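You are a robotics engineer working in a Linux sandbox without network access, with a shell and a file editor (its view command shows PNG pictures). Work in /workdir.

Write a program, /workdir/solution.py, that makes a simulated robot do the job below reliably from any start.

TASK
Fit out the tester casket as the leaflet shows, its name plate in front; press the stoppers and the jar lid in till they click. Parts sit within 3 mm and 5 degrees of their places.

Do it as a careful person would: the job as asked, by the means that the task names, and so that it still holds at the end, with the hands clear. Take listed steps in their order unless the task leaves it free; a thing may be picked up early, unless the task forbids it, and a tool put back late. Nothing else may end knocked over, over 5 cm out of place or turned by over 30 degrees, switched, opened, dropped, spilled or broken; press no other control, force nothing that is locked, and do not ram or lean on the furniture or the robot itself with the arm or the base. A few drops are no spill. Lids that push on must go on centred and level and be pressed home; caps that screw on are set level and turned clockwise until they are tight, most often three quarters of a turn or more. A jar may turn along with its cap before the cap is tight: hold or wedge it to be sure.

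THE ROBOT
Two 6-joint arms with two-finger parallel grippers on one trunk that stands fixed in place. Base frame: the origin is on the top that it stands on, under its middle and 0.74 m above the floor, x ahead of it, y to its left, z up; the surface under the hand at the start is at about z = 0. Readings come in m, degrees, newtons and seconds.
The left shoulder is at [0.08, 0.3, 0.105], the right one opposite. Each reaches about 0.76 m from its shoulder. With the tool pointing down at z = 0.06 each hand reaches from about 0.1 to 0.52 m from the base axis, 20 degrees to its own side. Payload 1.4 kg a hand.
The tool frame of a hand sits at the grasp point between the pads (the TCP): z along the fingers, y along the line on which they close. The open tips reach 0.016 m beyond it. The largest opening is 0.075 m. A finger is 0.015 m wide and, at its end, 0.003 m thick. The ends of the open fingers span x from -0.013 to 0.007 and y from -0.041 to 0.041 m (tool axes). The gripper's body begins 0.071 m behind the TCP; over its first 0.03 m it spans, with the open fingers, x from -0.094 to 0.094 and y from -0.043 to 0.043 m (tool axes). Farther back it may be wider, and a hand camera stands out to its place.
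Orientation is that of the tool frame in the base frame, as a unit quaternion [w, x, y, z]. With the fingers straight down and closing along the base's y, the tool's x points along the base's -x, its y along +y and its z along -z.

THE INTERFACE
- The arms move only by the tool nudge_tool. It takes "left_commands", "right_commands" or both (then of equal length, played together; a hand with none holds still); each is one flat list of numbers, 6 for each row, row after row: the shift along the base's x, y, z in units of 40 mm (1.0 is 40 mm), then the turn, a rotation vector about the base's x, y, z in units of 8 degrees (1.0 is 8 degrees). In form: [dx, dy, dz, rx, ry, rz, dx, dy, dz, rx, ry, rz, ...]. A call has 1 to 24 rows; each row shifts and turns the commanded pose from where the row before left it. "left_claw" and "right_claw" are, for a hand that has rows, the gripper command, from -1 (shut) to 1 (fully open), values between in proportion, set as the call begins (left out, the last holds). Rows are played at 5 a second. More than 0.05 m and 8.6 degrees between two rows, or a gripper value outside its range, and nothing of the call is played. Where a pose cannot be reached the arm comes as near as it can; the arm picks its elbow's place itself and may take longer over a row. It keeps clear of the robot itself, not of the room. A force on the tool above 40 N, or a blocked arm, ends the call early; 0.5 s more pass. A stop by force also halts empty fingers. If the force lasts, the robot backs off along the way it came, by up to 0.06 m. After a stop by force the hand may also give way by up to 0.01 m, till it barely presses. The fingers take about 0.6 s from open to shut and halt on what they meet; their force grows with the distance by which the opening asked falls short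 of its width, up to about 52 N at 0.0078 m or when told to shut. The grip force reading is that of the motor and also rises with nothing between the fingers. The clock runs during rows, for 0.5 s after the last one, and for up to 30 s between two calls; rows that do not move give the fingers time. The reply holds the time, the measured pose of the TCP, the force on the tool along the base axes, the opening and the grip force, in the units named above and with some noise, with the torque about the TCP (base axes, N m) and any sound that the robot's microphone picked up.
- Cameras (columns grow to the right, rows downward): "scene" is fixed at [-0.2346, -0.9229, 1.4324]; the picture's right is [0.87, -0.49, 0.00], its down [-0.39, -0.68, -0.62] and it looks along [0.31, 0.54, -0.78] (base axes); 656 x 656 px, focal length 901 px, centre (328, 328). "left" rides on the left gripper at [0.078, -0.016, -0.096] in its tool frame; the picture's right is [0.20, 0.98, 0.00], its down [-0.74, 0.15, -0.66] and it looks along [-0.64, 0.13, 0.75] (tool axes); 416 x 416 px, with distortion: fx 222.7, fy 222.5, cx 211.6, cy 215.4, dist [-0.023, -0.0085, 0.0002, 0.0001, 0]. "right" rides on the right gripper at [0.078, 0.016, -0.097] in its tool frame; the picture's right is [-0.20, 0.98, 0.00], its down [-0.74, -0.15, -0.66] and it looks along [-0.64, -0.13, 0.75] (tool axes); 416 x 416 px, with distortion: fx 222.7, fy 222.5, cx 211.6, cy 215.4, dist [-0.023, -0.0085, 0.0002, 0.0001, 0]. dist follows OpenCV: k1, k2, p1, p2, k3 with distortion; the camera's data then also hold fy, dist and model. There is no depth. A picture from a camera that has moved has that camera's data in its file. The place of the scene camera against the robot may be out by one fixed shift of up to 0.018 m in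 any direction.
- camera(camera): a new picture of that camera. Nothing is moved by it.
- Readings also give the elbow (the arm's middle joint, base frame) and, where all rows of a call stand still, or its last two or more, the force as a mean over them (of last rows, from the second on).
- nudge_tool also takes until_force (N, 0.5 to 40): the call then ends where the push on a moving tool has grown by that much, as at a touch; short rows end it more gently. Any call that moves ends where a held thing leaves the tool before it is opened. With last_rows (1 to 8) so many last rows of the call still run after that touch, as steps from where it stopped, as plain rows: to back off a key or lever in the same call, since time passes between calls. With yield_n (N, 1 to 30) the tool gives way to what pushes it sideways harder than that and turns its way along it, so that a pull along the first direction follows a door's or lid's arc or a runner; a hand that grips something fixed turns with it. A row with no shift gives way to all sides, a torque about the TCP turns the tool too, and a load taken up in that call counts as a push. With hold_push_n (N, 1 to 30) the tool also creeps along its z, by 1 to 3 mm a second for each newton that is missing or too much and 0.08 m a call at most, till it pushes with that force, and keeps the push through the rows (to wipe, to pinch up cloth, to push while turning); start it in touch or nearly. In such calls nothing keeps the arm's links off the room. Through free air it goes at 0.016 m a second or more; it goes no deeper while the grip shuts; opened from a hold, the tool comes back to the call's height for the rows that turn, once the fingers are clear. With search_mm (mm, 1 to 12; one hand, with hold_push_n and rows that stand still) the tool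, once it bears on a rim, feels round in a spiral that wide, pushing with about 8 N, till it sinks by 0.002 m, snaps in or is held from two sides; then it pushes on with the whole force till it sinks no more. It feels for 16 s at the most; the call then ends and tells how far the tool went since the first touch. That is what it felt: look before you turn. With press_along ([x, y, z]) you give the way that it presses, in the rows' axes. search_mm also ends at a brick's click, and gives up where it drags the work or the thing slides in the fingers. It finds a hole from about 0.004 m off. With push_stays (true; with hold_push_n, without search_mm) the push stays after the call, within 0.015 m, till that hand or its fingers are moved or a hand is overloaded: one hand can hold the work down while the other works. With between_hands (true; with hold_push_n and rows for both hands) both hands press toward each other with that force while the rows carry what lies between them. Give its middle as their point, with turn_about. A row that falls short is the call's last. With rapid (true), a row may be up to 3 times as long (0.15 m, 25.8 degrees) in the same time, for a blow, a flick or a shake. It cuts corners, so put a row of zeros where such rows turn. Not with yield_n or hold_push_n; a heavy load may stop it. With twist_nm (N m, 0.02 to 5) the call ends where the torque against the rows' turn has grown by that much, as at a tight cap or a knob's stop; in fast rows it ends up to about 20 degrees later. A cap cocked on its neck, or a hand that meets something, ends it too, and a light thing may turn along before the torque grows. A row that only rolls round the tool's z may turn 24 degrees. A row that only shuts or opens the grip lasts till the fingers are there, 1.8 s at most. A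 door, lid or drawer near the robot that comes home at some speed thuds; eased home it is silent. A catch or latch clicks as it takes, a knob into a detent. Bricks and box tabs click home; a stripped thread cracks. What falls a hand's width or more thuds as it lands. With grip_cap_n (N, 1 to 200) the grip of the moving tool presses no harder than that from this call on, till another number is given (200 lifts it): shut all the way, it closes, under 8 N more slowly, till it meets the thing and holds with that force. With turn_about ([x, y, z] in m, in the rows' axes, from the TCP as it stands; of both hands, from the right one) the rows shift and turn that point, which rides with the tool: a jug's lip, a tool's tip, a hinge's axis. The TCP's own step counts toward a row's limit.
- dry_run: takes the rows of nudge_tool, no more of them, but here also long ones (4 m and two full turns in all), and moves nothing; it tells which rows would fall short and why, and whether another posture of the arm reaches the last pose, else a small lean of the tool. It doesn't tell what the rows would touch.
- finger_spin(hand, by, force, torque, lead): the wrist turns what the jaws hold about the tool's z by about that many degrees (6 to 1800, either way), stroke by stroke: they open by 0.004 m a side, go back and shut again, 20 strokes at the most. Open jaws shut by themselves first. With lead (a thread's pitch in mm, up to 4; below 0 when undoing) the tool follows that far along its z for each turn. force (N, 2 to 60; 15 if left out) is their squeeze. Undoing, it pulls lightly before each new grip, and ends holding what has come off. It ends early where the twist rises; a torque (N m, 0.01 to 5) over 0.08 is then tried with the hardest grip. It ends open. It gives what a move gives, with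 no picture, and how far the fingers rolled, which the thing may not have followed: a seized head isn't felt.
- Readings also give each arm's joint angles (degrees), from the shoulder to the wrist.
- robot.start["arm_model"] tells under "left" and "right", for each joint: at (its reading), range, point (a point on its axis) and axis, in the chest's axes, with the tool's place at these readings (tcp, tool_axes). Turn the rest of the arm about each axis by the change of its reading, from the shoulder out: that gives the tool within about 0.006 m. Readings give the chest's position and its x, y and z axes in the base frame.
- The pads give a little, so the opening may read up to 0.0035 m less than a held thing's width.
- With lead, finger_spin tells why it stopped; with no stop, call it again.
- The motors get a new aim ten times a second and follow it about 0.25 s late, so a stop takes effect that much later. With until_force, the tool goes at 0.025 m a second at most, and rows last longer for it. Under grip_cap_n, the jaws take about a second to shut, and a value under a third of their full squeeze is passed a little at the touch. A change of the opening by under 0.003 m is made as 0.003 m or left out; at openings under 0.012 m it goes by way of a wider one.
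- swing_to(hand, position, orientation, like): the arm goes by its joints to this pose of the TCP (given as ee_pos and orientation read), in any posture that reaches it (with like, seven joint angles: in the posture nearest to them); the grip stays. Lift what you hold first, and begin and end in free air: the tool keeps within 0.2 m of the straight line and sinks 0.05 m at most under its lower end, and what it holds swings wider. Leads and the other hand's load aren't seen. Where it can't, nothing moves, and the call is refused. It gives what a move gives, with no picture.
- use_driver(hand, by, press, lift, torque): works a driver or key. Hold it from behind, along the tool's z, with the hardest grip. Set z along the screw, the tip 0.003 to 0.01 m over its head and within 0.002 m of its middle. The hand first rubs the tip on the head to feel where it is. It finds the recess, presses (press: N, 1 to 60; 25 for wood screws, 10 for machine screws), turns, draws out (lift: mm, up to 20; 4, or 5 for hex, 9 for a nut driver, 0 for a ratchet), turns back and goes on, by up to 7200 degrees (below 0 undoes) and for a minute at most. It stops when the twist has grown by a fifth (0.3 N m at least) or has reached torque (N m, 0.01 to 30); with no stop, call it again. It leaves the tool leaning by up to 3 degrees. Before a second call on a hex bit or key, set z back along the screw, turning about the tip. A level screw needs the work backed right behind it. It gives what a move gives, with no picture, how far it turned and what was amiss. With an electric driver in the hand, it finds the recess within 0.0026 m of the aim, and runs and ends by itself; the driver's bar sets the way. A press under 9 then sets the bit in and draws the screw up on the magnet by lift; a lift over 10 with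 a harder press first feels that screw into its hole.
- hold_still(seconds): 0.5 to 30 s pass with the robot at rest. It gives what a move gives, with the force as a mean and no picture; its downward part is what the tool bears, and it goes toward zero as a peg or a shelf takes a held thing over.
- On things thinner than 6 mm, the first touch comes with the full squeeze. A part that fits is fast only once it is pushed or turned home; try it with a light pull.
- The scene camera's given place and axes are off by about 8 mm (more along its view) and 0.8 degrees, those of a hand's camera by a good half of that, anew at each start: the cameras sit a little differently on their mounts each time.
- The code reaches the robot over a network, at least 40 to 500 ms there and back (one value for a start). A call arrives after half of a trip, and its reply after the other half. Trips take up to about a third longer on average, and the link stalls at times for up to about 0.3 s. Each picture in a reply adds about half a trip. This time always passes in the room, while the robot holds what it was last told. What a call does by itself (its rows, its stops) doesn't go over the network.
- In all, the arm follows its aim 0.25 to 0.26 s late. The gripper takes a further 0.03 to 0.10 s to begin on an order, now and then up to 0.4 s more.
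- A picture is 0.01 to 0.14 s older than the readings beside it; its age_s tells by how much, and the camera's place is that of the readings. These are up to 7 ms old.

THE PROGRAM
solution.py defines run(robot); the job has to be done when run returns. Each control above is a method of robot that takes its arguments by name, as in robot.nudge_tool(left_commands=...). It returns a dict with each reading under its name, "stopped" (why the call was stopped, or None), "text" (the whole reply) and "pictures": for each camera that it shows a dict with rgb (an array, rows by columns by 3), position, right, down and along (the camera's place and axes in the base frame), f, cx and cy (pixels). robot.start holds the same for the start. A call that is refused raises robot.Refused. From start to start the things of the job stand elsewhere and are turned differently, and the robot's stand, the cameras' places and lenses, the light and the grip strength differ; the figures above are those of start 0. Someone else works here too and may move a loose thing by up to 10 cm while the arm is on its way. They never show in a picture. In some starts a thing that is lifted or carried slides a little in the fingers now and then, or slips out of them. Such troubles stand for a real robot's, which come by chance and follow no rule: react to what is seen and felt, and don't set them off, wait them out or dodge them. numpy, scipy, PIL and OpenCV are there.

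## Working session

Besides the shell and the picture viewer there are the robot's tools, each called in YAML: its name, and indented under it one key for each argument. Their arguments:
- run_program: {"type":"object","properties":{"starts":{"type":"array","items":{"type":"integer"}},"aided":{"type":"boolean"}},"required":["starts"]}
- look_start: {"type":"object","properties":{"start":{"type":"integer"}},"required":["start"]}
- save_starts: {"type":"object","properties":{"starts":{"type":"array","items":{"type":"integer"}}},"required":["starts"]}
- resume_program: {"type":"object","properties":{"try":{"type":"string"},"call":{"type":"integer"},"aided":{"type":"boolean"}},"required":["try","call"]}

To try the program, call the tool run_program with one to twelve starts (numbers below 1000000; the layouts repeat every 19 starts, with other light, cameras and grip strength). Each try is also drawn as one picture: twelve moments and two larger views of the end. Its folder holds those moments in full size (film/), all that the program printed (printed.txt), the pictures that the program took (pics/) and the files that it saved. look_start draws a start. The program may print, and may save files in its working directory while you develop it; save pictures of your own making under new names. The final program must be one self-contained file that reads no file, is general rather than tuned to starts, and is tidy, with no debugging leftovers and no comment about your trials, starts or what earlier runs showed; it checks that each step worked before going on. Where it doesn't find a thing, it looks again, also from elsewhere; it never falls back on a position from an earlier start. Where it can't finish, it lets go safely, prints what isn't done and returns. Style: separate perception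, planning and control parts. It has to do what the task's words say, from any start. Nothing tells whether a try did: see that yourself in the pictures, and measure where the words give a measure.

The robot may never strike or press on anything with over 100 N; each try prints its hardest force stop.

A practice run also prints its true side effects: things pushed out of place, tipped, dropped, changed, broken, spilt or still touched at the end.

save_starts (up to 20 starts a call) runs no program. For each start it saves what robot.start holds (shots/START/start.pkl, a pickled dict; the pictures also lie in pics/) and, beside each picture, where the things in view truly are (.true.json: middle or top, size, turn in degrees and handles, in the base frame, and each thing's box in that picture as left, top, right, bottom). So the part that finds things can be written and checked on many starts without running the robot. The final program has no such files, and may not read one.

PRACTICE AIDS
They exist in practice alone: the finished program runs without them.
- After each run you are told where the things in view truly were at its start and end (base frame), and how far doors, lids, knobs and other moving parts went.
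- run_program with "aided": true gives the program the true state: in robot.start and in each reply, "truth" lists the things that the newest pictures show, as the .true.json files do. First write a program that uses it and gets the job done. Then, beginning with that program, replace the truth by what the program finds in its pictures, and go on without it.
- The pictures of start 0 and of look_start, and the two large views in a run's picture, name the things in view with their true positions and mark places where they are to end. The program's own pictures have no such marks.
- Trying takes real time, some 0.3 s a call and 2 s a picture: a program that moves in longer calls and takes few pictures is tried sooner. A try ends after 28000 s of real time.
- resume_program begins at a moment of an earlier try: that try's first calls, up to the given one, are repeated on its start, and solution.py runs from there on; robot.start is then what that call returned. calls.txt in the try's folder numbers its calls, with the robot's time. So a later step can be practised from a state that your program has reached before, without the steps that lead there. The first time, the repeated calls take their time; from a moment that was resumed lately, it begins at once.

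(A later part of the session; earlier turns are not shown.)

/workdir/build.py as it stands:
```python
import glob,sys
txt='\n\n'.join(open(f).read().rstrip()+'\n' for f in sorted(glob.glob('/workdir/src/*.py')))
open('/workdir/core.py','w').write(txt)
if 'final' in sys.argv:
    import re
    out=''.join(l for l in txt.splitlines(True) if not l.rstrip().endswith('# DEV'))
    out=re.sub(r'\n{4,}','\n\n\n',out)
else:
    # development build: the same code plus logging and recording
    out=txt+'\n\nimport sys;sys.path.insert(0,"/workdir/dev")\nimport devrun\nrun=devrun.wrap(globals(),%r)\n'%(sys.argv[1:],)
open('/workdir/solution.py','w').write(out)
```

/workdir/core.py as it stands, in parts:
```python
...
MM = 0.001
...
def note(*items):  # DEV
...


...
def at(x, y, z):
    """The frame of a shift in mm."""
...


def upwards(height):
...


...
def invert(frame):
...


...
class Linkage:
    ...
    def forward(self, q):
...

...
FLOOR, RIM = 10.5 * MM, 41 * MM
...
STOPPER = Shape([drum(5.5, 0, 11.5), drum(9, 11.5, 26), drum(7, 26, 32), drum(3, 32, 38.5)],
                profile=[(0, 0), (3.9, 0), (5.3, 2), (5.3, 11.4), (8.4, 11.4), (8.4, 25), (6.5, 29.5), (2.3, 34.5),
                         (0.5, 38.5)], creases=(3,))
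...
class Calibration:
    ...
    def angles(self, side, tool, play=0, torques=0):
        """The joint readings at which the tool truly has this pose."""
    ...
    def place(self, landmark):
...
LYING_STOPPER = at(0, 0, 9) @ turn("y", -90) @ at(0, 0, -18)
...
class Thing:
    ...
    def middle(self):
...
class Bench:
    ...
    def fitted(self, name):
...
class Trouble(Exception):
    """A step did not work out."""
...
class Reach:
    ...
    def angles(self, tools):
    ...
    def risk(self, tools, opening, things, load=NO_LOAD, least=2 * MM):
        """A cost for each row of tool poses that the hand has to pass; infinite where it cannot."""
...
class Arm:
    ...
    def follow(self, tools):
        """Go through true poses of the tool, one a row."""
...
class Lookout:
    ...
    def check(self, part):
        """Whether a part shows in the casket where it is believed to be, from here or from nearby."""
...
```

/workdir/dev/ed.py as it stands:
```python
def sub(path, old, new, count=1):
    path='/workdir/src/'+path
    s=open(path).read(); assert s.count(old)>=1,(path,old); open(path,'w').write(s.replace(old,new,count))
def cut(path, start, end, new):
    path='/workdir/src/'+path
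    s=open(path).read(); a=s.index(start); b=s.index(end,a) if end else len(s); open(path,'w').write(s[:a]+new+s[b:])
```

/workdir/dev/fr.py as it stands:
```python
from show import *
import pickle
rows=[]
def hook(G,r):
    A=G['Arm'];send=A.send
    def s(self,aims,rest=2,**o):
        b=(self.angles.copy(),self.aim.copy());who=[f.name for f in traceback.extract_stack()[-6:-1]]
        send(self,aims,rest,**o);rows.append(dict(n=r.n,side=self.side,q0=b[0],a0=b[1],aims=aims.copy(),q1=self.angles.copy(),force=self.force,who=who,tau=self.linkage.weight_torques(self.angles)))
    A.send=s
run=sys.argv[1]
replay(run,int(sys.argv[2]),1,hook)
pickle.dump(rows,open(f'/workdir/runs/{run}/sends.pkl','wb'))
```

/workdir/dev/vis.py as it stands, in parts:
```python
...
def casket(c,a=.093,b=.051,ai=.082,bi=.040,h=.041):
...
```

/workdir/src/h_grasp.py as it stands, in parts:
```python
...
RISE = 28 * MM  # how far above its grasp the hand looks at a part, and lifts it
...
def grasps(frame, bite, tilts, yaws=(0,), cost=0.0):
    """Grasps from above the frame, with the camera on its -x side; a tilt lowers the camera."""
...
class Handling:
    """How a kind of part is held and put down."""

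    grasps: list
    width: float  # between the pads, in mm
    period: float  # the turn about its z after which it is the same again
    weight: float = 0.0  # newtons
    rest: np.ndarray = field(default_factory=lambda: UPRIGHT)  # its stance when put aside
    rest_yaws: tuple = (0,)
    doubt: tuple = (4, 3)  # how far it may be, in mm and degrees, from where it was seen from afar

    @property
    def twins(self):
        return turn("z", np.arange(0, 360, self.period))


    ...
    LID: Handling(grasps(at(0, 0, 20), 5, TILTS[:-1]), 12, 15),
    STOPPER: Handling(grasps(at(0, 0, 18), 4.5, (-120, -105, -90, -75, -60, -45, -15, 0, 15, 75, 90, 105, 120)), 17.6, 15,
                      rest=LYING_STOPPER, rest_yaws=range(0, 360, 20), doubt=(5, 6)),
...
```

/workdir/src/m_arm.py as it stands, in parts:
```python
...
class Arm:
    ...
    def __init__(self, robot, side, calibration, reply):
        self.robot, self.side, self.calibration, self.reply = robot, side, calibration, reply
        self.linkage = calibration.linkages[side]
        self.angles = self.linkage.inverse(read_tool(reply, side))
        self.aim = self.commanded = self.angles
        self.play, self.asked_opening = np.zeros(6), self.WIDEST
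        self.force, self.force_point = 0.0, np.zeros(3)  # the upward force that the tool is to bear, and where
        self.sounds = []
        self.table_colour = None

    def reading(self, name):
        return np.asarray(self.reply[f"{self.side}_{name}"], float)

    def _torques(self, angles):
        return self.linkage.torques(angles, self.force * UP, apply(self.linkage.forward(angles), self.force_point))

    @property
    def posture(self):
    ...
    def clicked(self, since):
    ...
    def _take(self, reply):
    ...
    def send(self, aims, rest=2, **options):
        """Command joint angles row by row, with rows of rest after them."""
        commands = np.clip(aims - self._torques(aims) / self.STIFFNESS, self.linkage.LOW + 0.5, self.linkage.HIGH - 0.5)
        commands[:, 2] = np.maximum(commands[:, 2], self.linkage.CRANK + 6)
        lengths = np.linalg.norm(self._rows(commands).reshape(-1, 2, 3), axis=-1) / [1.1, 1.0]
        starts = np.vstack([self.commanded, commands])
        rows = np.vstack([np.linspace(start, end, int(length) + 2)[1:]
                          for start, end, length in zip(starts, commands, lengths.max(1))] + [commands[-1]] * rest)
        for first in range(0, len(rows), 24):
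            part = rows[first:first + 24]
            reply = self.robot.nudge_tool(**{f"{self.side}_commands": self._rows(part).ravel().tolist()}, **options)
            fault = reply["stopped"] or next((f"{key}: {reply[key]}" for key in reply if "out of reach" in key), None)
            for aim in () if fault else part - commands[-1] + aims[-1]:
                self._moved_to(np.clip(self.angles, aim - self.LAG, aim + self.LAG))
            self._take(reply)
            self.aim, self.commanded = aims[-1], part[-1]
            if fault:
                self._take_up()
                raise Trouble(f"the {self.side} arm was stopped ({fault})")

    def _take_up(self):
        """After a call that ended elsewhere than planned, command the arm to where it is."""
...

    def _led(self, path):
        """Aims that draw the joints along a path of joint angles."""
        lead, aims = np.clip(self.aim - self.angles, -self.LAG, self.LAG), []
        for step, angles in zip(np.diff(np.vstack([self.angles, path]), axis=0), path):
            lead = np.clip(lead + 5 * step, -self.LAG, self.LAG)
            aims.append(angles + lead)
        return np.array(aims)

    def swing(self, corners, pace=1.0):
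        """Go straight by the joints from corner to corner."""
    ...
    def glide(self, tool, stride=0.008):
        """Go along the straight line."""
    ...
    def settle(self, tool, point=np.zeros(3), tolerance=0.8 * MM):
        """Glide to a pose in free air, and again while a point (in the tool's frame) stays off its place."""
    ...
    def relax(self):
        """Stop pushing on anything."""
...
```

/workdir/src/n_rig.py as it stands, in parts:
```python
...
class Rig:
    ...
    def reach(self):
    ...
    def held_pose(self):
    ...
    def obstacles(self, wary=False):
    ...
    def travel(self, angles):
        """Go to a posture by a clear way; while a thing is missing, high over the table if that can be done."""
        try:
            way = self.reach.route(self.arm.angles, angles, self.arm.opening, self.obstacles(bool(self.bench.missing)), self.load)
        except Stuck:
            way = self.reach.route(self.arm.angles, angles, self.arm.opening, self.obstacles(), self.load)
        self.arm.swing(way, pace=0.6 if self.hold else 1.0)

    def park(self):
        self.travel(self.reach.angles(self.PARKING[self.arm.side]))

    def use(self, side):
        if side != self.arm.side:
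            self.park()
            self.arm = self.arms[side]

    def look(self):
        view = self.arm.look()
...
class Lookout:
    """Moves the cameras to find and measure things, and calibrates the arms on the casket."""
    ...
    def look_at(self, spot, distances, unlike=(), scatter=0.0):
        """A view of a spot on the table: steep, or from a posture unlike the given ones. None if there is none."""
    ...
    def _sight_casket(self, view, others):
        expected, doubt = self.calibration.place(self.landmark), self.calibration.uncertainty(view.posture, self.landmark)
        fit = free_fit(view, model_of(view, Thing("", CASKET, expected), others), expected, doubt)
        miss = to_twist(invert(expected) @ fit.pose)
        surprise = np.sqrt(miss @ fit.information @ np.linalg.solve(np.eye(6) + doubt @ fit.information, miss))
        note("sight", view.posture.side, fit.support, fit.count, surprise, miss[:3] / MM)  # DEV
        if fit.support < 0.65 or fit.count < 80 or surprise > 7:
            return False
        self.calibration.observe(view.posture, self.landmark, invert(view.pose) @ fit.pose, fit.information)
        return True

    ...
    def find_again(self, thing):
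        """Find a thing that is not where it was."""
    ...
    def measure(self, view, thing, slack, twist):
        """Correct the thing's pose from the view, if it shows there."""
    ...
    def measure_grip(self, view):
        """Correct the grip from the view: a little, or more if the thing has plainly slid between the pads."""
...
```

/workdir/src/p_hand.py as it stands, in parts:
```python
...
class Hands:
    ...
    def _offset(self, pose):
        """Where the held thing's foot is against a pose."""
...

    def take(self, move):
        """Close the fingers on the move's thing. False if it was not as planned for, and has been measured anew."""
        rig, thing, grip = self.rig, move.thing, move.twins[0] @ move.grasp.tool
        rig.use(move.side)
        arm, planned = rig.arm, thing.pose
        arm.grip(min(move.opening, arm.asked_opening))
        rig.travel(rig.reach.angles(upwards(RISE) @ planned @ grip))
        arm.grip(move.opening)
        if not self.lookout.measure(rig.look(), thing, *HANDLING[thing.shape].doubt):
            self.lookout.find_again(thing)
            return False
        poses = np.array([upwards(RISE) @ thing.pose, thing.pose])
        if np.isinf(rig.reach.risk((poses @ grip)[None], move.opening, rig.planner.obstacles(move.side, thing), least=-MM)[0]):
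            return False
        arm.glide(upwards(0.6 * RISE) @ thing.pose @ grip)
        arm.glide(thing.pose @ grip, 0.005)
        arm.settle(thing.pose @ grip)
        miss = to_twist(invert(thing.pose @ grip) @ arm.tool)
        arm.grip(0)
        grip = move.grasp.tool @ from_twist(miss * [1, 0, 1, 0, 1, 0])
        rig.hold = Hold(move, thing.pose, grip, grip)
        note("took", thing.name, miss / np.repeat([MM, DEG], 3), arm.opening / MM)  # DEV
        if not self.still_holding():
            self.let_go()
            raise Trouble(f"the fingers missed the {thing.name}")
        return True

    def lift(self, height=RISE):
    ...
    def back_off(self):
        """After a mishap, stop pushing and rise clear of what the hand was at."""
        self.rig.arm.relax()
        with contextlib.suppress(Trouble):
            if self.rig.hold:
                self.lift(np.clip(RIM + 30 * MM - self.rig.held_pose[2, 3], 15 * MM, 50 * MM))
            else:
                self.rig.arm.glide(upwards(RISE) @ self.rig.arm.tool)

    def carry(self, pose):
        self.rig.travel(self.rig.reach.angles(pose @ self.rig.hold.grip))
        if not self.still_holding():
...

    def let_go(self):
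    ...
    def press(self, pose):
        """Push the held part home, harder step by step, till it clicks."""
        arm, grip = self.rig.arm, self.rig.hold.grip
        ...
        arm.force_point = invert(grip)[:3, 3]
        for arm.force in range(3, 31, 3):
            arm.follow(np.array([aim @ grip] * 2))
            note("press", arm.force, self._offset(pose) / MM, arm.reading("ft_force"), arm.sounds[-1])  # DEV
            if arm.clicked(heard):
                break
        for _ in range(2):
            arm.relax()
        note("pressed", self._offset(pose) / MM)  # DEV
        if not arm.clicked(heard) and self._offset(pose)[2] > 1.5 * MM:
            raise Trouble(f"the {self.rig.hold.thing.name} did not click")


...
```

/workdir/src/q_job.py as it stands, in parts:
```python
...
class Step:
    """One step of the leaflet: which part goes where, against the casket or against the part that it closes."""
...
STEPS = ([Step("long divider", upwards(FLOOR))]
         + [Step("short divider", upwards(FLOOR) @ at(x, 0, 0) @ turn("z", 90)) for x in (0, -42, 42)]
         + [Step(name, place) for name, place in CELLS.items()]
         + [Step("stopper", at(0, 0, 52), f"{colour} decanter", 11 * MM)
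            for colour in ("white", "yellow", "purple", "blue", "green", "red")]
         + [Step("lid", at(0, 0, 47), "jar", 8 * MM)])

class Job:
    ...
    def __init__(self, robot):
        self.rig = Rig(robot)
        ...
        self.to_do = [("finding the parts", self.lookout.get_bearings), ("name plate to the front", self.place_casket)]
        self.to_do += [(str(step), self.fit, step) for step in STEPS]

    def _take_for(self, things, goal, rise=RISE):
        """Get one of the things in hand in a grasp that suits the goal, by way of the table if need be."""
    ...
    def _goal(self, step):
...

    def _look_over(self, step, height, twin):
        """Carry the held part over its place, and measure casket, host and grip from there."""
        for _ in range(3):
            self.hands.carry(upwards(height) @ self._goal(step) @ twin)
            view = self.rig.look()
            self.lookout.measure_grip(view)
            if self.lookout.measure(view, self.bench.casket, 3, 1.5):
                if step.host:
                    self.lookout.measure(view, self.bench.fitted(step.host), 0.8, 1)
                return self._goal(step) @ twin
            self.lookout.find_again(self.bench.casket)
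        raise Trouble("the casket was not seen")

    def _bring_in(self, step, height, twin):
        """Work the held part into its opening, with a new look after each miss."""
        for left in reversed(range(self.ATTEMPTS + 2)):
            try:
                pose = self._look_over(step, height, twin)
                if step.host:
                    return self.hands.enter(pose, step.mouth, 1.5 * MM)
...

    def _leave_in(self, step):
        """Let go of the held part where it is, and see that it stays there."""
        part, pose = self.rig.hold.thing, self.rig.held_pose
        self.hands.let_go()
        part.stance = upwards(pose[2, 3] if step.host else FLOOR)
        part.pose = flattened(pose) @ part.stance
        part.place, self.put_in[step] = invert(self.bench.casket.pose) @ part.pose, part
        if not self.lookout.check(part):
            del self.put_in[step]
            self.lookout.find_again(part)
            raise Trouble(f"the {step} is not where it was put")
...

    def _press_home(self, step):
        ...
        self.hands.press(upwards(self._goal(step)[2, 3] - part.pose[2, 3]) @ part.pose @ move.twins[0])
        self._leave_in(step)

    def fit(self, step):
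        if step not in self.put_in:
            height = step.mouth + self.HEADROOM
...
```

View /workdir/v/a.png

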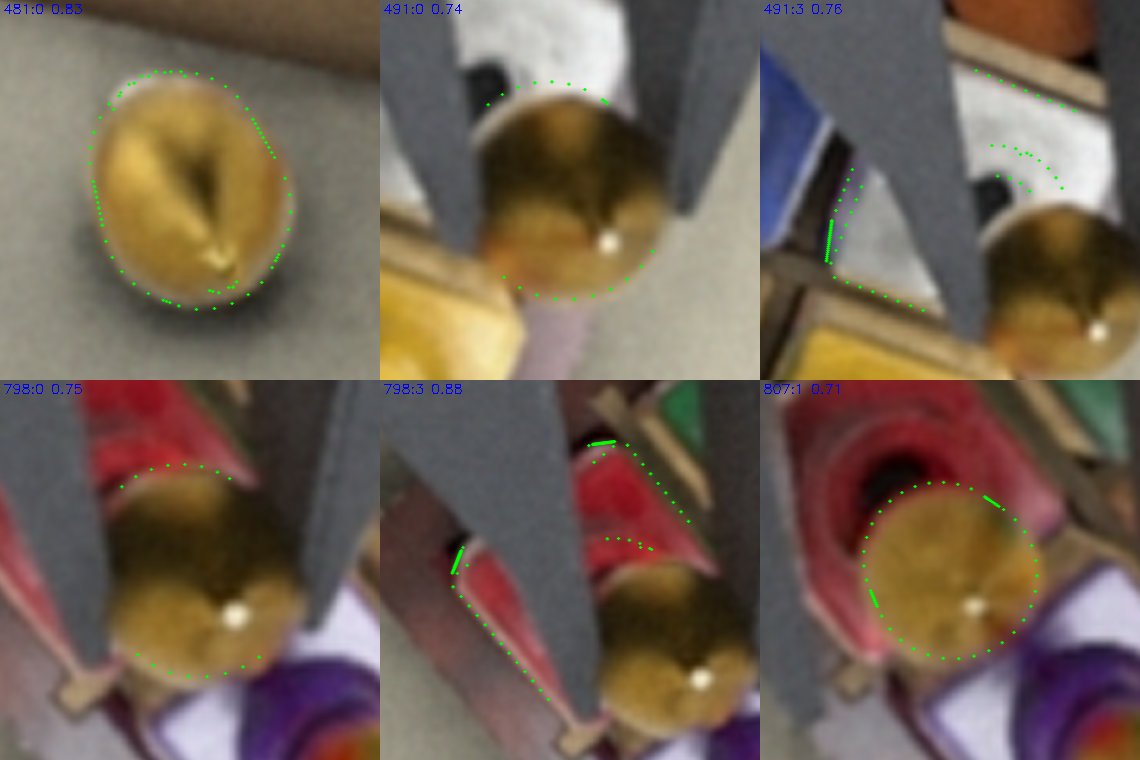

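```bash
cd /workdir && python3 - <<'E'
import sys;sys.path.insert(0,'/workdir/dev')
from ed import *
cut('m_arm.py','''                self._take_up()
''','    def _led(','''                self.aim = self.commanded = self.angles
                self.pin()
                raise Trouble(f"the {self.side} arm was stopped ({fault})")

    def pin(self):
        """Give the commanded pose outright; after a stop, or many steps, the robot's own is no longer the same."""
        tool = self.linkage.forward(self.commanded)
        with contextlib.suppress(self.robot.Refused):
            self._take(self.robot.swing_to(hand=self.side, position=tool[:3, 3].tolist(),
                                           orientation=np.roll(Rotation.from_matrix(tool[:3, :3]).as_quat(), 1).tolist(),
                                           like=self.reading("joint angles").tolist()))

''')
sub('n_rig.py','''        self.arm.swing(way, pace=0.6 if self.hold else 1.0)
''','''        self.arm.swing(way, pace=0.6 if self.hold else 1.0)

    def hover(self, tool):
        """Travel to a pose from which fine moves are to start."""
        self.travel(self.reach.angles(tool))
        self.arm.pin()

    def can_pass(self, tools, opening, leaving_out):
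        things = self.planner.obstacles(self.arm.side, leaving_out)
        return np.isfinite(self.reach.risk(np.array([tools]), opening, things, least=0.0)[0])
''')
cut('p_hand.py','    def take(self, move):','        miss = to_twist','''    def _sighted(self, view, move, slack, twist):
        """Measure the move's thing in the view; whether it is there and the grasp still fits."""
        thing = move.thing
        if view and not self.lookout.measure(view, thing, slack, twist):
            self.lookout.find_again(thing)
            return False
        tool = thing.pose @ move.twins[0] @ move.grasp.tool
        return self.rig.can_pass([upwards(RISE) @ tool, tool], move.opening, thing)

    def take(self, move):
        """Close the fingers on the move's thing. False if it was not as planned for, and has been measured anew."""
        rig, thing, grip = self.rig, move.thing, move.twins[0] @ move.grasp.tool
        rig.use(move.side)
        arm, loose = rig.arm, thing.place is None
        if loose and not self._sighted(self.lookout.look_at(thing.middle[:2], Lookout.NEAR), move, 5, 5):
            return False
        arm.grip(min(move.opening, arm.asked_opening))
        rig.hover(upwards(RISE) @ thing.pose @ grip)
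        arm.grip(move.opening)
        if not self._sighted(rig.look(), move, 1.3, 1.5):
            return False
        arm.glide(upwards(0.6 * RISE) @ thing.pose @ grip)
        arm.glide(thing.pose @ grip, 0.005)
        arm.settle(thing.pose @ grip)
''')
sub('p_hand.py','''            self.let_go()
            raise Trouble(f"the fingers missed the {thing.name}")
        return True
''','''            self.let_go()
            self.lookout.find_again(thing)
        return rig.hold is not None
''')
sub('p_hand.py','self.rig.travel(self.rig.reach.angles(pose @ self.rig.hold.grip))','self.rig.hover(pose @ self.rig.hold.grip)')
sub('p_hand.py','''        if not arm.clicked(heard) and self._offset(pose)[2] > 1.5 * MM:
''','''        if not arm.clicked(heard):
''')
sub('h_grasp.py','''    doubt: tuple = (4, 3)  # how far it may be, in mm and degrees, from where it was seen from afar
''','')
cut('h_grasp.py','    STOPPER: Handling(','}','''    STOPPER: Handling(grasps(at(0, 0, 18), 4.5, (-120, -105, -90, -75, -60, -45, 75, 90, 105, 120))
                      + grasps(at(0, 0, 21), 5, (-15, 0, 15)), 17.6, 15, rest=LYING_STOPPER, rest_yaws=range(0, 360, 20)),
''')
cut('q_job.py','    def _look_over(','    def _bring_in','''    def _look_over(self, step, height, twin):
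        """Carry the held part over its place, drawn back so as not to hide a host, and measure casket, host and grip."""
        rig, hold = self.rig, self.rig.hold
        for _ in range(3):
            over = upwards(height) @ self._goal(step) @ twin @ hold.grip
            tools = [over @ at(0, 0, -back) for back in (45, 25) if step.host]
            tool = next((tool for tool in tools if rig.can_pass([tool], rig.arm.opening, hold.thing)), over)
            self.hands.carry(tool @ invert(hold.grip))
            view = rig.look()
            self.lookout.measure_grip(view)
            if self.lookout.measure(view, self.bench.casket, 3, 1.5):
                if step.host:
                    self.lookout.measure(view, self.bench.fitted(step.host), 1.0, 1)
                    rig.arm.glide(over)
                return self._goal(step) @ twin
            self.lookout.find_again(self.bench.casket)
        raise Trouble("the casket was not seen")

''')
sub('p_hand.py','''        arm.relax()
        self.rig.hold = None
''','''        note("before relax", self.rig.held_pose[:3, 3] / MM)  # DEV
        arm.relax()
        note("after relax", self.rig.held_pose[:3, 3] / MM)  # DEV
        self.rig.hold = None
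''')
E
python3 build.py && python3 -c "import core"
```

```text
(no output)
```

run_program:
  starts: [8]
  aided: true

```text
start 8: the program ran to its end; ended at 1822 s after 981 calls; force stops 0; side effects: none; picture: runs/019_start8/film.png
truly, at the start (base frame, m): tester casket middle [0.417, 0.043, 0.021], turned 75.0 degrees; long divider middle [0.477, -0.18, 0.022], turned -78.0 degrees; short divider middle [0.419, -0.139, 0.022], turned -78.0 degrees; short divider middle [0.441, -0.241, 0.022], turned -78.0 degrees; short divider middle [0.383, -0.2, 0.022], turned -78.0 degrees; red decanter middle [0.189, 0.338, 0.032], turned -12.0 degrees; green decanter middle [0.274, 0.048, 0.032], turned -153.0 degrees; blue decanter middle [0.31, 0.277, 0.032], turned -143.0 degrees; purple decanter middle [0.269, 0.199, 0.032], turned 50.0 degrees; yellow decanter middle [0.208, 0.215, 0.032], turned -90.0 degrees; white decanter middle [0.38, 0.503, 0.032], turned -166.0 degrees; oudh jar middle [0.425, 0.312, 0.028], turned 38.0 degrees; copper funnel middle [0.585, 0.282, 0.028], turned 167.0 degrees; decanter stopper middle [0.19, -0.215, 0.009], turned 88.0 degrees; decanter stopper middle [0.247, -0.401, 0.009], turned -60.0 degrees; decanter stopper middle [0.214, 0.088, 0.009], turned -26.0 degrees
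truly, at the end (base frame, m): tester casket middle [0.212, -0.003, 0.021], turned -90.0 degrees; long divider middle [0.212, -0.003, 0.025], turned 90.0 degrees; short divider middle [0.212, -0.002, 0.025], turned -180.0 degrees; short divider middle [0.212, 0.04, 0.025], turned 0.0 degrees; short divider middle [0.212, -0.044, 0.025], turned -180.0 degrees; red decanter middle [0.232, 0.062, 0.042], turned -180.0 degrees; green decanter middle [0.232, 0.02, 0.042], turned 90.0 degrees; blue decanter middle [0.232, -0.023, 0.042], turned -180.0 degrees; purple decanter middle [0.19, 0.061, 0.042], turned 90.0 degrees; yellow decanter middle [0.191, 0.019, 0.042], turned -90.0 degrees; white decanter middle [0.19, -0.024, 0.042], turned -89.0 degrees; oudh jar middle [0.233, -0.066, 0.038], turned -19.0 degrees; copper funnel middle [0.191, -0.064, 0.038], turned 124.0 degrees; decanter stopper middle [0.191, 0.019, 0.079], turned 74.0 degrees; decanter stopper middle [0.232, 0.062, 0.08], turned -31.0 degrees; decanter stopper middle [0.232, -0.023, 0.079], turned -35.0 degrees
calls 981 t 1822 cpu 98
```

```bash
cd /workdir; grep -E " (over|entered|in|took|pressed|regrip|set down|seated) |snap" runs/019_start8/log.txt | cut -d'|' -f1 | awk '{printf "%s; ", $0} / in /{print ""}' | cut -c1-330; python3 dev/fr.py 019_start8 981; rm v/a.png; python3 dev/lagplot.py 019_start8 | tail -1
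```

```text
89 took green decanter [-0.4 0.0 -0.1 0.1 -0.1 -0.1] 17.50; 95 set down green decanter [-0.3 0.9 -0.9]; 110 took stopper [0.3 0.4 -0.4 -0.0 0.1 0.3] 16.00; 116 set down stopper [-0.3 0.8 -1.6]; 133 took casket [-0.3 -0.1 -0.0 -0.0 -0.1 -0.1] 11.00; 141 set down casket [1.5 -2.6 0.4]; 182 took long divider [0.3 -2.4 2.0 0.4 0.1 -
219 took short divider [-0.0 1.2 0.0 -0.3 -0.0 0.1] 3.10; 237 in short divider [-0.490 -0.311 -0.000]; 
249 took short divider [-0.2 0.4 0.4 -0.1 -0.1 -0.1] 3.10; 267 in short divider [-0.574 -0.354 0.094]; 
282 took short divider [-0.0 0.3 -0.8 -0.1 0.0 -0.1] 3.10; 302 in short divider [-0.480 -0.351 0.135]; 
315 took funnel [0.5 -0.4 -0.0 0.1 0.1 -0.1] 5.60; 324 over [-0.7 -0.1 2.9]; 325 entered [-1.3 0.7 -9.5]; 326 seated [-1.4 1.3 -0.3]; 330 in funnel [-1.6 0.3 0.5] ; 
343 took jar [0.3 -0.4 -0.2 0.0 0.0 -0.1] 34.00; 352 over [0.3 -1.1 3.6]; 353 entered [-0.1 0.7 -8.0]; 354 seated [-0.036 0.494 -0.392]; 358 in jar [-0.112 -0.253 -0.328] ; 
371 took blue decanter [-0.6 0.1 0.4 0.1 -0.1 0.2] 17.80; 380 over [-0.6 -0.2 2.7]; 381 entered [-0.1 -0.1 -7.9]; 382 seated [-0.164 -0.051 -0.317]; 386 in blue decanter [-1.8 -1.0 -0.1] ; 
399 took green decanter [-0.1 0.2 0.6 -0.1 -0.1 -0.0] 17.30; 408 over [-0.2 -0.3 2.0]; 409 entered [-0.6 -0.2 -2.5]; 414 over [-0.2 -0.4 4.1]; 415 entered [0.6 0.8 -9.3]; 416 seated [0.8 0.3 -1.2]; 420 in green decanter [-0.9 -1.1 -0.1] ; 
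432 took red decanter [-0.1 -0.1 -0.4 0.2 -0.2 -0.0] 18.00; 440 over [-0.2 -0.1 2.6]; 441 entered [0.2 0.2 -8.0]; 442 seated [0.3 -0.0 -0.9]; 446 in red decanter [0.362 -0.715 -0.380] ; 
461 took white decanter [-0.5 -1.0 -0.9 0.2 -0.1 -0.0] 17.80; 472 over [-1.2 1.7 4.1]; 473 entered [0.1 -0.3 -8.0]; 474 seated [0.1 -0.9 -1.1]; 478 in white decanter [-0.7 -0.2 -1.1] ; 
490 took yellow decanter [-0.5 -0.1 0.6 -0.0 0.1 0.1] 17.80; 498 over [0.2 -1.4 3.6]; 499 entered [-0.6 0.4 -10.4]; 500 seated [0.489 0.037 -0.267]; 504 in yellow decanter [-0.372 -0.234 0.044] ; 
516 took purple decanter [-0.1 -0.2 0.7 0.1 -0.0 -0.1] 17.80; 524 over [-0.1 1.4 3.0]; 525 entered [-0.1 0.4 -9.6]; 526 seated [-0.368 0.351 -0.712]; 530 in purple decanter [-0.7 -1.2 0.4] ; 
545 took stopper [0.5 0.3 -0.2 -0.0 0.2 0.0] 16.00; 552 set down stopper [-2.2 -1.0 -0.7]; 567 took stopper [0.1 -0.2 0.0 0.1 -0.1 -0.4] 15.70; 577 over [0.2 -0.6 2.9]; 578 entered [0.1 0.3 -4.0]; 582 in stopper of the white decanter [1.6 1.1 7.1]; 
582 regrip right 0.59 0.00; 592 took stopper [0.1 -0.2 0.5 -0.0 0.1 -0.1] 15.70; 596 press 12 [-0.1 -0.7 -2.1] [-0.2 0.4 14.3] snap; 598 pressed [0.3 -0.1 -2.8]; 602 in stopper of the white decanter [2.5 0.3 -3.6]; 
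613 took stopper [0.5 0.3 0.0 0.2 -0.1 0.2] 16.00; 620 set down stopper [-0.4 -1.1 -1.4]; 637 took stopper [0.2 0.3 0.0 -0.0 0.2 -0.1] 15.70; 647 over [-0.1 1.2 1.1]; 648 entered [-0.3 0.2 -4.2]; 652 in stopper of the yellow decanter [1.5 0.1 7.4]; 
652 regrip left 0.55 0.00; 664 took stopper [0.6 -0.2 0.3 -0.1 0.2 -0.1] 16.00; 669 press 15 [-0.6 -0.7 -2.1] [0.2 0.9 12.9] snap; 671 pressed [0.4 0.1 -2.7]; 675 in stopper of the yellow decanter [0.1 -0.0 -3.6]; 
691 took stopper [-1.1 -0.6 -1.5 -0.1 -0.1 0.0] 15.70; 702 over [-0.2 0.9 2.1]; 703 entered [-1.0 -1.5 -2.3]; 707 in stopper of the purple decanter [1.1 1.1 9.1]; 
707 regrip left 0.49 0.00; 716 took stopper [0.7 0.0 -0.1 0.0 0.2 0.3] 16.00; 722 press 18 [-3.1 0.6 -0.2] [-1.1 0.4 19.3] snap; 724 pressed [-0.528 -0.617 -0.712]; 728 in stopper of the purple decanter [0.1 -0.4 -1.7]; 
744 took stopper [1.7 0.1 -0.4 -0.1 0.3 -0.1] 16.00; 750 set down stopper [-0.9 0.1 -4.0]; 768 took stopper [0.2 0.5 0.3 -0.1 0.0 -0.1] 16.00; 778 over [-0.1 0.1 2.6]; 779 entered [-0.7 0.5 -5.0]; 783 in stopper of the blue decanter [0.3 -0.9 6.0]; 
783 regrip right 0.65 0.00; 792 took stopper [-0.1 -0.4 0.5 0.2 0.0 -0.0] 15.80; 798 press 18 [-1.5 -1.4 -2.4] [-1.5 -2.7 14.6] snap; 800 pressed [-0.3 -0.5 -3.5]; 804 in stopper of the blue decanter [0.7 -1.4 -4.4]; 
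815 took stopper [0.4 -0.1 0.0 0.1 0.1 -0.0] 16.00; 822 set down stopper [-1.7 -1.4 -0.7]; 838 took stopper [0.2 -0.0 -0.3 0.1 0.1 0.2] 15.80; 848 over [-0.2 -0.5 2.6]; 849 entered [-1.5 -0.7 -4.3]; 853 in stopper of the green decanter [-1.0 0.4 6.9]; 
853 regrip left 0.60 0.00; 864 took stopper [0.2 0.2 0.8 0.1 0.1 0.0] 16.00; 869 press 15 [-1.7 1.4 -1.7] [0.0 -1.0 16.7] snap; 871 pressed [0.2 0.6 -2.6]; 875 in stopper of the green decanter [-0.7 0.5 -2.5]; 
890 took stopper [1.7 -0.5 0.6 0.2 0.3 -0.4] 16.00; 899 over [-0.1 0.0 3.0]; 900 entered [-1.1 0.2 -3.6]; 904 in stopper of the red decanter [-0.0 -0.4 7.7]; 
904 regrip left 0.53 0.00; 916 took stopper [0.3 0.2 -0.5 -0.0 0.0 -0.0] 15.80; 921 press 15 [-0.9 -0.1 -0.3] [-0.8 0.1 16.8] snap; 923 pressed [0.245 0.532 -0.668]; 927 in stopper of the red decanter [0.0 -1.2 -1.3]; 
940 took lid [-0.2 0.2 0.6 -0.1 0.0 -0.1] 11.30; 950 over [0.6 1.4 1.3]; 951 entered [-0.9 0.9 -4.3]; 955 in lid of the jar [-0.4 -0.1 3.9]; 
955 regrip right 0.71 0.00; 967 took lid [0.4 -0.5 -0.1 -0.0 0.0 0.1] 11.30; 973 press 18 [-0.8 -1.3 2.1] [-1.3 -1.2 21.1] snap; 975 pressed [0.4 -0.5 3.5]; 979 in lid of the jar [-0.7 -0.4 3.1]; 
heard 7 [596, 669, 722, 798, 869, 921, 973] snap
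```

View /workdir/v/a.png

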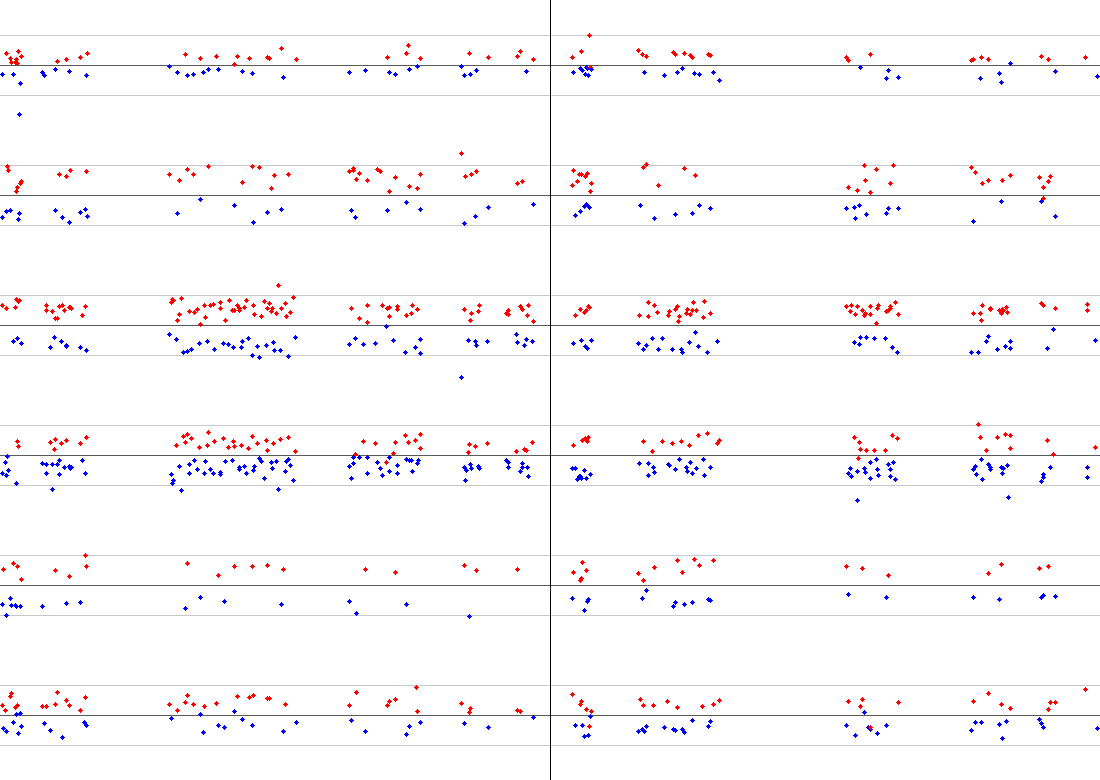

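```bash
cd /workdir && awk '/STEP lid/,0' runs/019_start8/log.txt | cut -c1-120 | grep -v casket; python3 dev/show.py 019_start8 $(awk '/STEP lid/,0' runs/019_start8/log.txt | grep "measure lid" | awk '{print $1}' | awk 'NR==1||NR==2||NR==4{printf "%s:0 ",$1} NR==3||NR==5{printf "%s:1 ",$1}') $(awk '/STEP lid/,0' runs/019_start8/log.txt | grep "measure jar" | awk '{print $1":3"}')
```

```text
927 STEP lid of the jar (t 1722 cpu 95)
927 plan lid left 0.83 True tilt 0.00 [0.353 0.368] [0.235 -0.064]
930 measure lid 0.83 103 [-1.4 1.3 0.3] [0.076 0.037 -0.058]
935 measure lid 0.90 99 [2.2 -0.9 -0.2] [-0.113 -0.001 0.000]
940 took lid [-0.2 0.2 0.6 -0.1 0.0 -0.1] 11.30
945 grip lid 0.82 0.82 57 [-0.0 -0.0 0.0 0.1 0.0 0.0]
945 measure jar 0.89 118 [0.149 -0.147 0.253] [-0.100 -0.055 0.000] |T [0.233 -0.066 0.038] -19 0
950 over [0.6 1.4 1.3]
951 entered [-0.9 0.9 -4.3]
951 before relax [232.7 -65.0 60.9]
952 after relax [233.1 -65.1 61.1]
955 measure lid 0.92 98 [1.1 -0.3 0.2] [-0.007 0.126 0.004]
955 in lid of the jar [-0.4 -0.1 3.9]
955 regrip right 0.71 0.00
962 measure lid 0.78 100 [-0.425 0.770 0.772] [-0.097 -0.162 0.000]
967 took lid [0.4 -0.5 -0.1 -0.0 0.0 0.1] 11.30
968 press 3 [0.4 -0.9 4.0] [-0.5 1.6 9.4] 
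969 press 6 [0.2 -1.4 4.2] [-0.7 2.2 12.5] 
970 press 9 [-0.3 -1.9 4.3] [0.0 1.3 15.5] 
971 press 12 [-0.8 -2.0 4.4] [-0.6 -0.7 16.6] 
972 press 15 [-1.2 -2.0 4.6] [-1.3 0.5 20.3] 
973 press 18 [-0.8 -1.3 2.1] [-1.3 -1.2 21.1] snap
975 pressed [0.4 -0.5 3.5]
975 before relax [232.3 -63.8 60.5]
976 after relax [232.3 -63.8 60.5]
979 measure lid 0.83 100 [0.7 -1.8 -0.4] [-0.205 -0.051 -0.003]
979 in lid of the jar [-0.7 -0.4 3.1]
```

View /workdir/v/a.png

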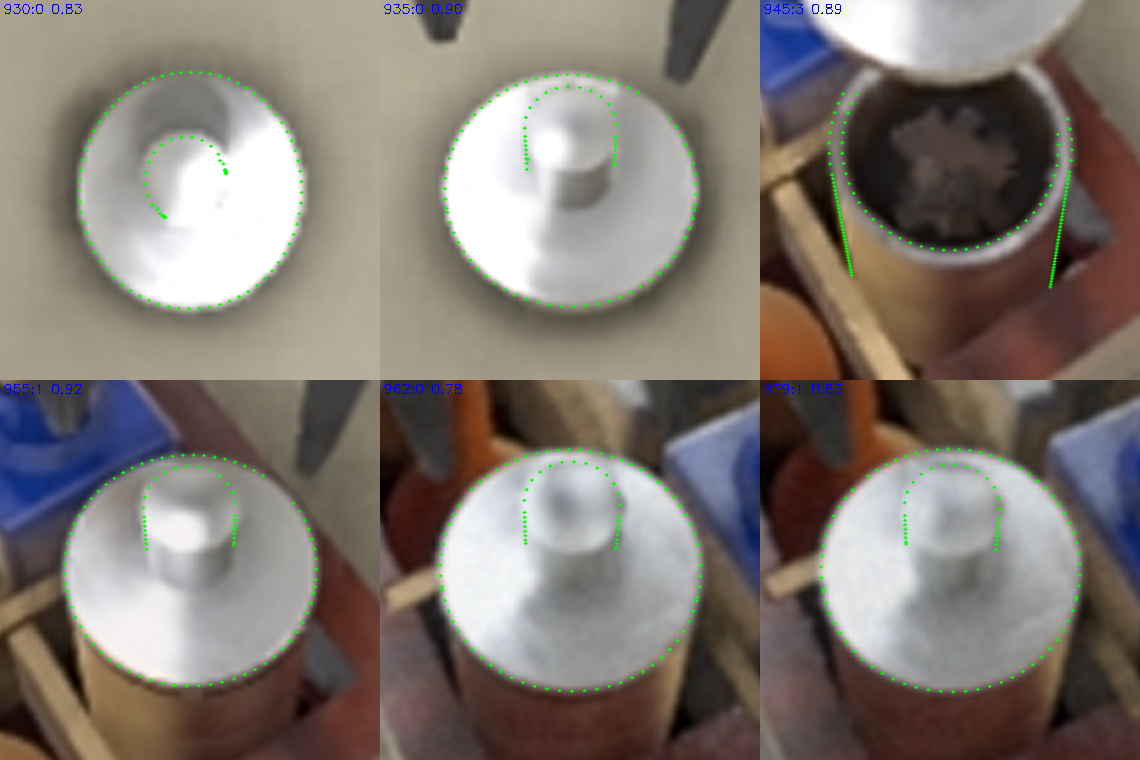

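```bash
cd /workdir && python3 - <<'E'
import sys;sys.path.insert(0,'/workdir/dev')
from ed import *
sub('q_job.py','Step("lid", at(0, 0, 47), "jar", 8 * MM)','Step("lid", at(0, 0, 49), "jar", 6.5 * MM)')
sub('q_job.py','Step("stopper", at(0, 0, 52), f"{colour} decanter", 11 * MM)','Step("stopper", at(0, 0, 51.5), f"{colour} decanter", 11.5 * MM)')
sub('p_hand.py','''        for arm.force in range(3, 31, 3):
            arm.follow(np.array([aim @ grip] * 2))
''','''        for arm.force in range(3, 31, 3):
            clicked = arm.clicked(heard)
            arm.follow(np.array([aim @ grip] * 2))
''')
sub('p_hand.py','''            if arm.clicked(heard):
                break
''','''            if clicked:
                break
''')
sub('p_hand.py','"""Push the held part home, harder step by step, till it clicks."""','"""Push the held part home, harder step by step, till it has clicked."""')
sub('p_hand.py','''        note("before relax", self.rig.held_pose[:3, 3] / MM)  # DEV
''','')
sub('p_hand.py','''        note("after relax", self.rig.held_pose[:3, 3] / MM)  # DEV
''','')
sub('q_job.py','''    def _leave_in(self, step):
        """Let go of the held part where it is, and see that it stays there."""
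        part, pose = self.rig.hold.thing, self.rig.held_pose
        self.hands.let_go()
        part.stance = upwards(pose[2, 3] if step.host else FLOOR)
''','''    def _leave_in(self, step, proud=0.0):
        """Let go of the held part, which may stand proud of its place, and see that it stays there."""
        part, pose = self.rig.hold.thing, self.rig.held_pose
        self.hands.let_go()
        part.stance = upwards(FLOOR + proud + (step.place[2, 3] if step.host else 0))
''')
sub('q_job.py','''        if not self.lookout.check(part):
            del self.put_in[step]
''','''        self._check(step)

    def _check(self, step):
        part = self.put_in[step]
        if not self.lookout.check(part):
            del self.put_in[step]
''')
sub('q_job.py','''            self._leave_in(step)
        if step.host:
            self._press_home(step)
''','''            self._leave_in(step, step.mouth - 4 * MM if step.host else 0.0)
        if step.host:
            self._press_home(step)

    def inspect(self):
        """A last look at the parts that show from above; one that has gone missing is put in again."""
        for step in STEPS:
            if step not in self.put_in:
                self.fit(step)
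        self.lookout.look_at(self.bench.casket.pose[:2, 3], Lookout.NEAR)
        for step in STEPS:
            if step.host or step.part == "funnel":
                self._check(step)
''')
sub('q_job.py','for step in STEPS]\n\n    def _take_for','for step in STEPS] + [("the last look", self.inspect)]\n\n    def _take_for')
E
python3 build.py && python3 -c "import core" && cat > dev/sm.py <<'E'
"""sm.py NNN : one short summary per start of a run"""
import sys,glob,re
for d in sorted(sum([glob.glob(f'/workdir/runs/{a}_start*') for a in sys.argv[1:]],[])):
    try: L=open(d+'/log.txt').read().splitlines()
    except Exception: continue
    steps=[l for l in L if ' STEP ' in l];bad=[re.sub(r'TROUBLE ','',l)[:70] for l in L if 'TROUBLE' in l or 'LOST' in l]
    c=lambda s:sum(s in l for l in L)
    print(d.split('/')[-1],'steps',len(steps),'snap',sum(l.endswith('snap') for l in L),'enter',c(' entered '),'stops',c(' set down '),'slot',c(' slot '),steps[-1].split('(')[-1],'|','; '.join(bad)[:600])
E
```

```text
(no output)
```

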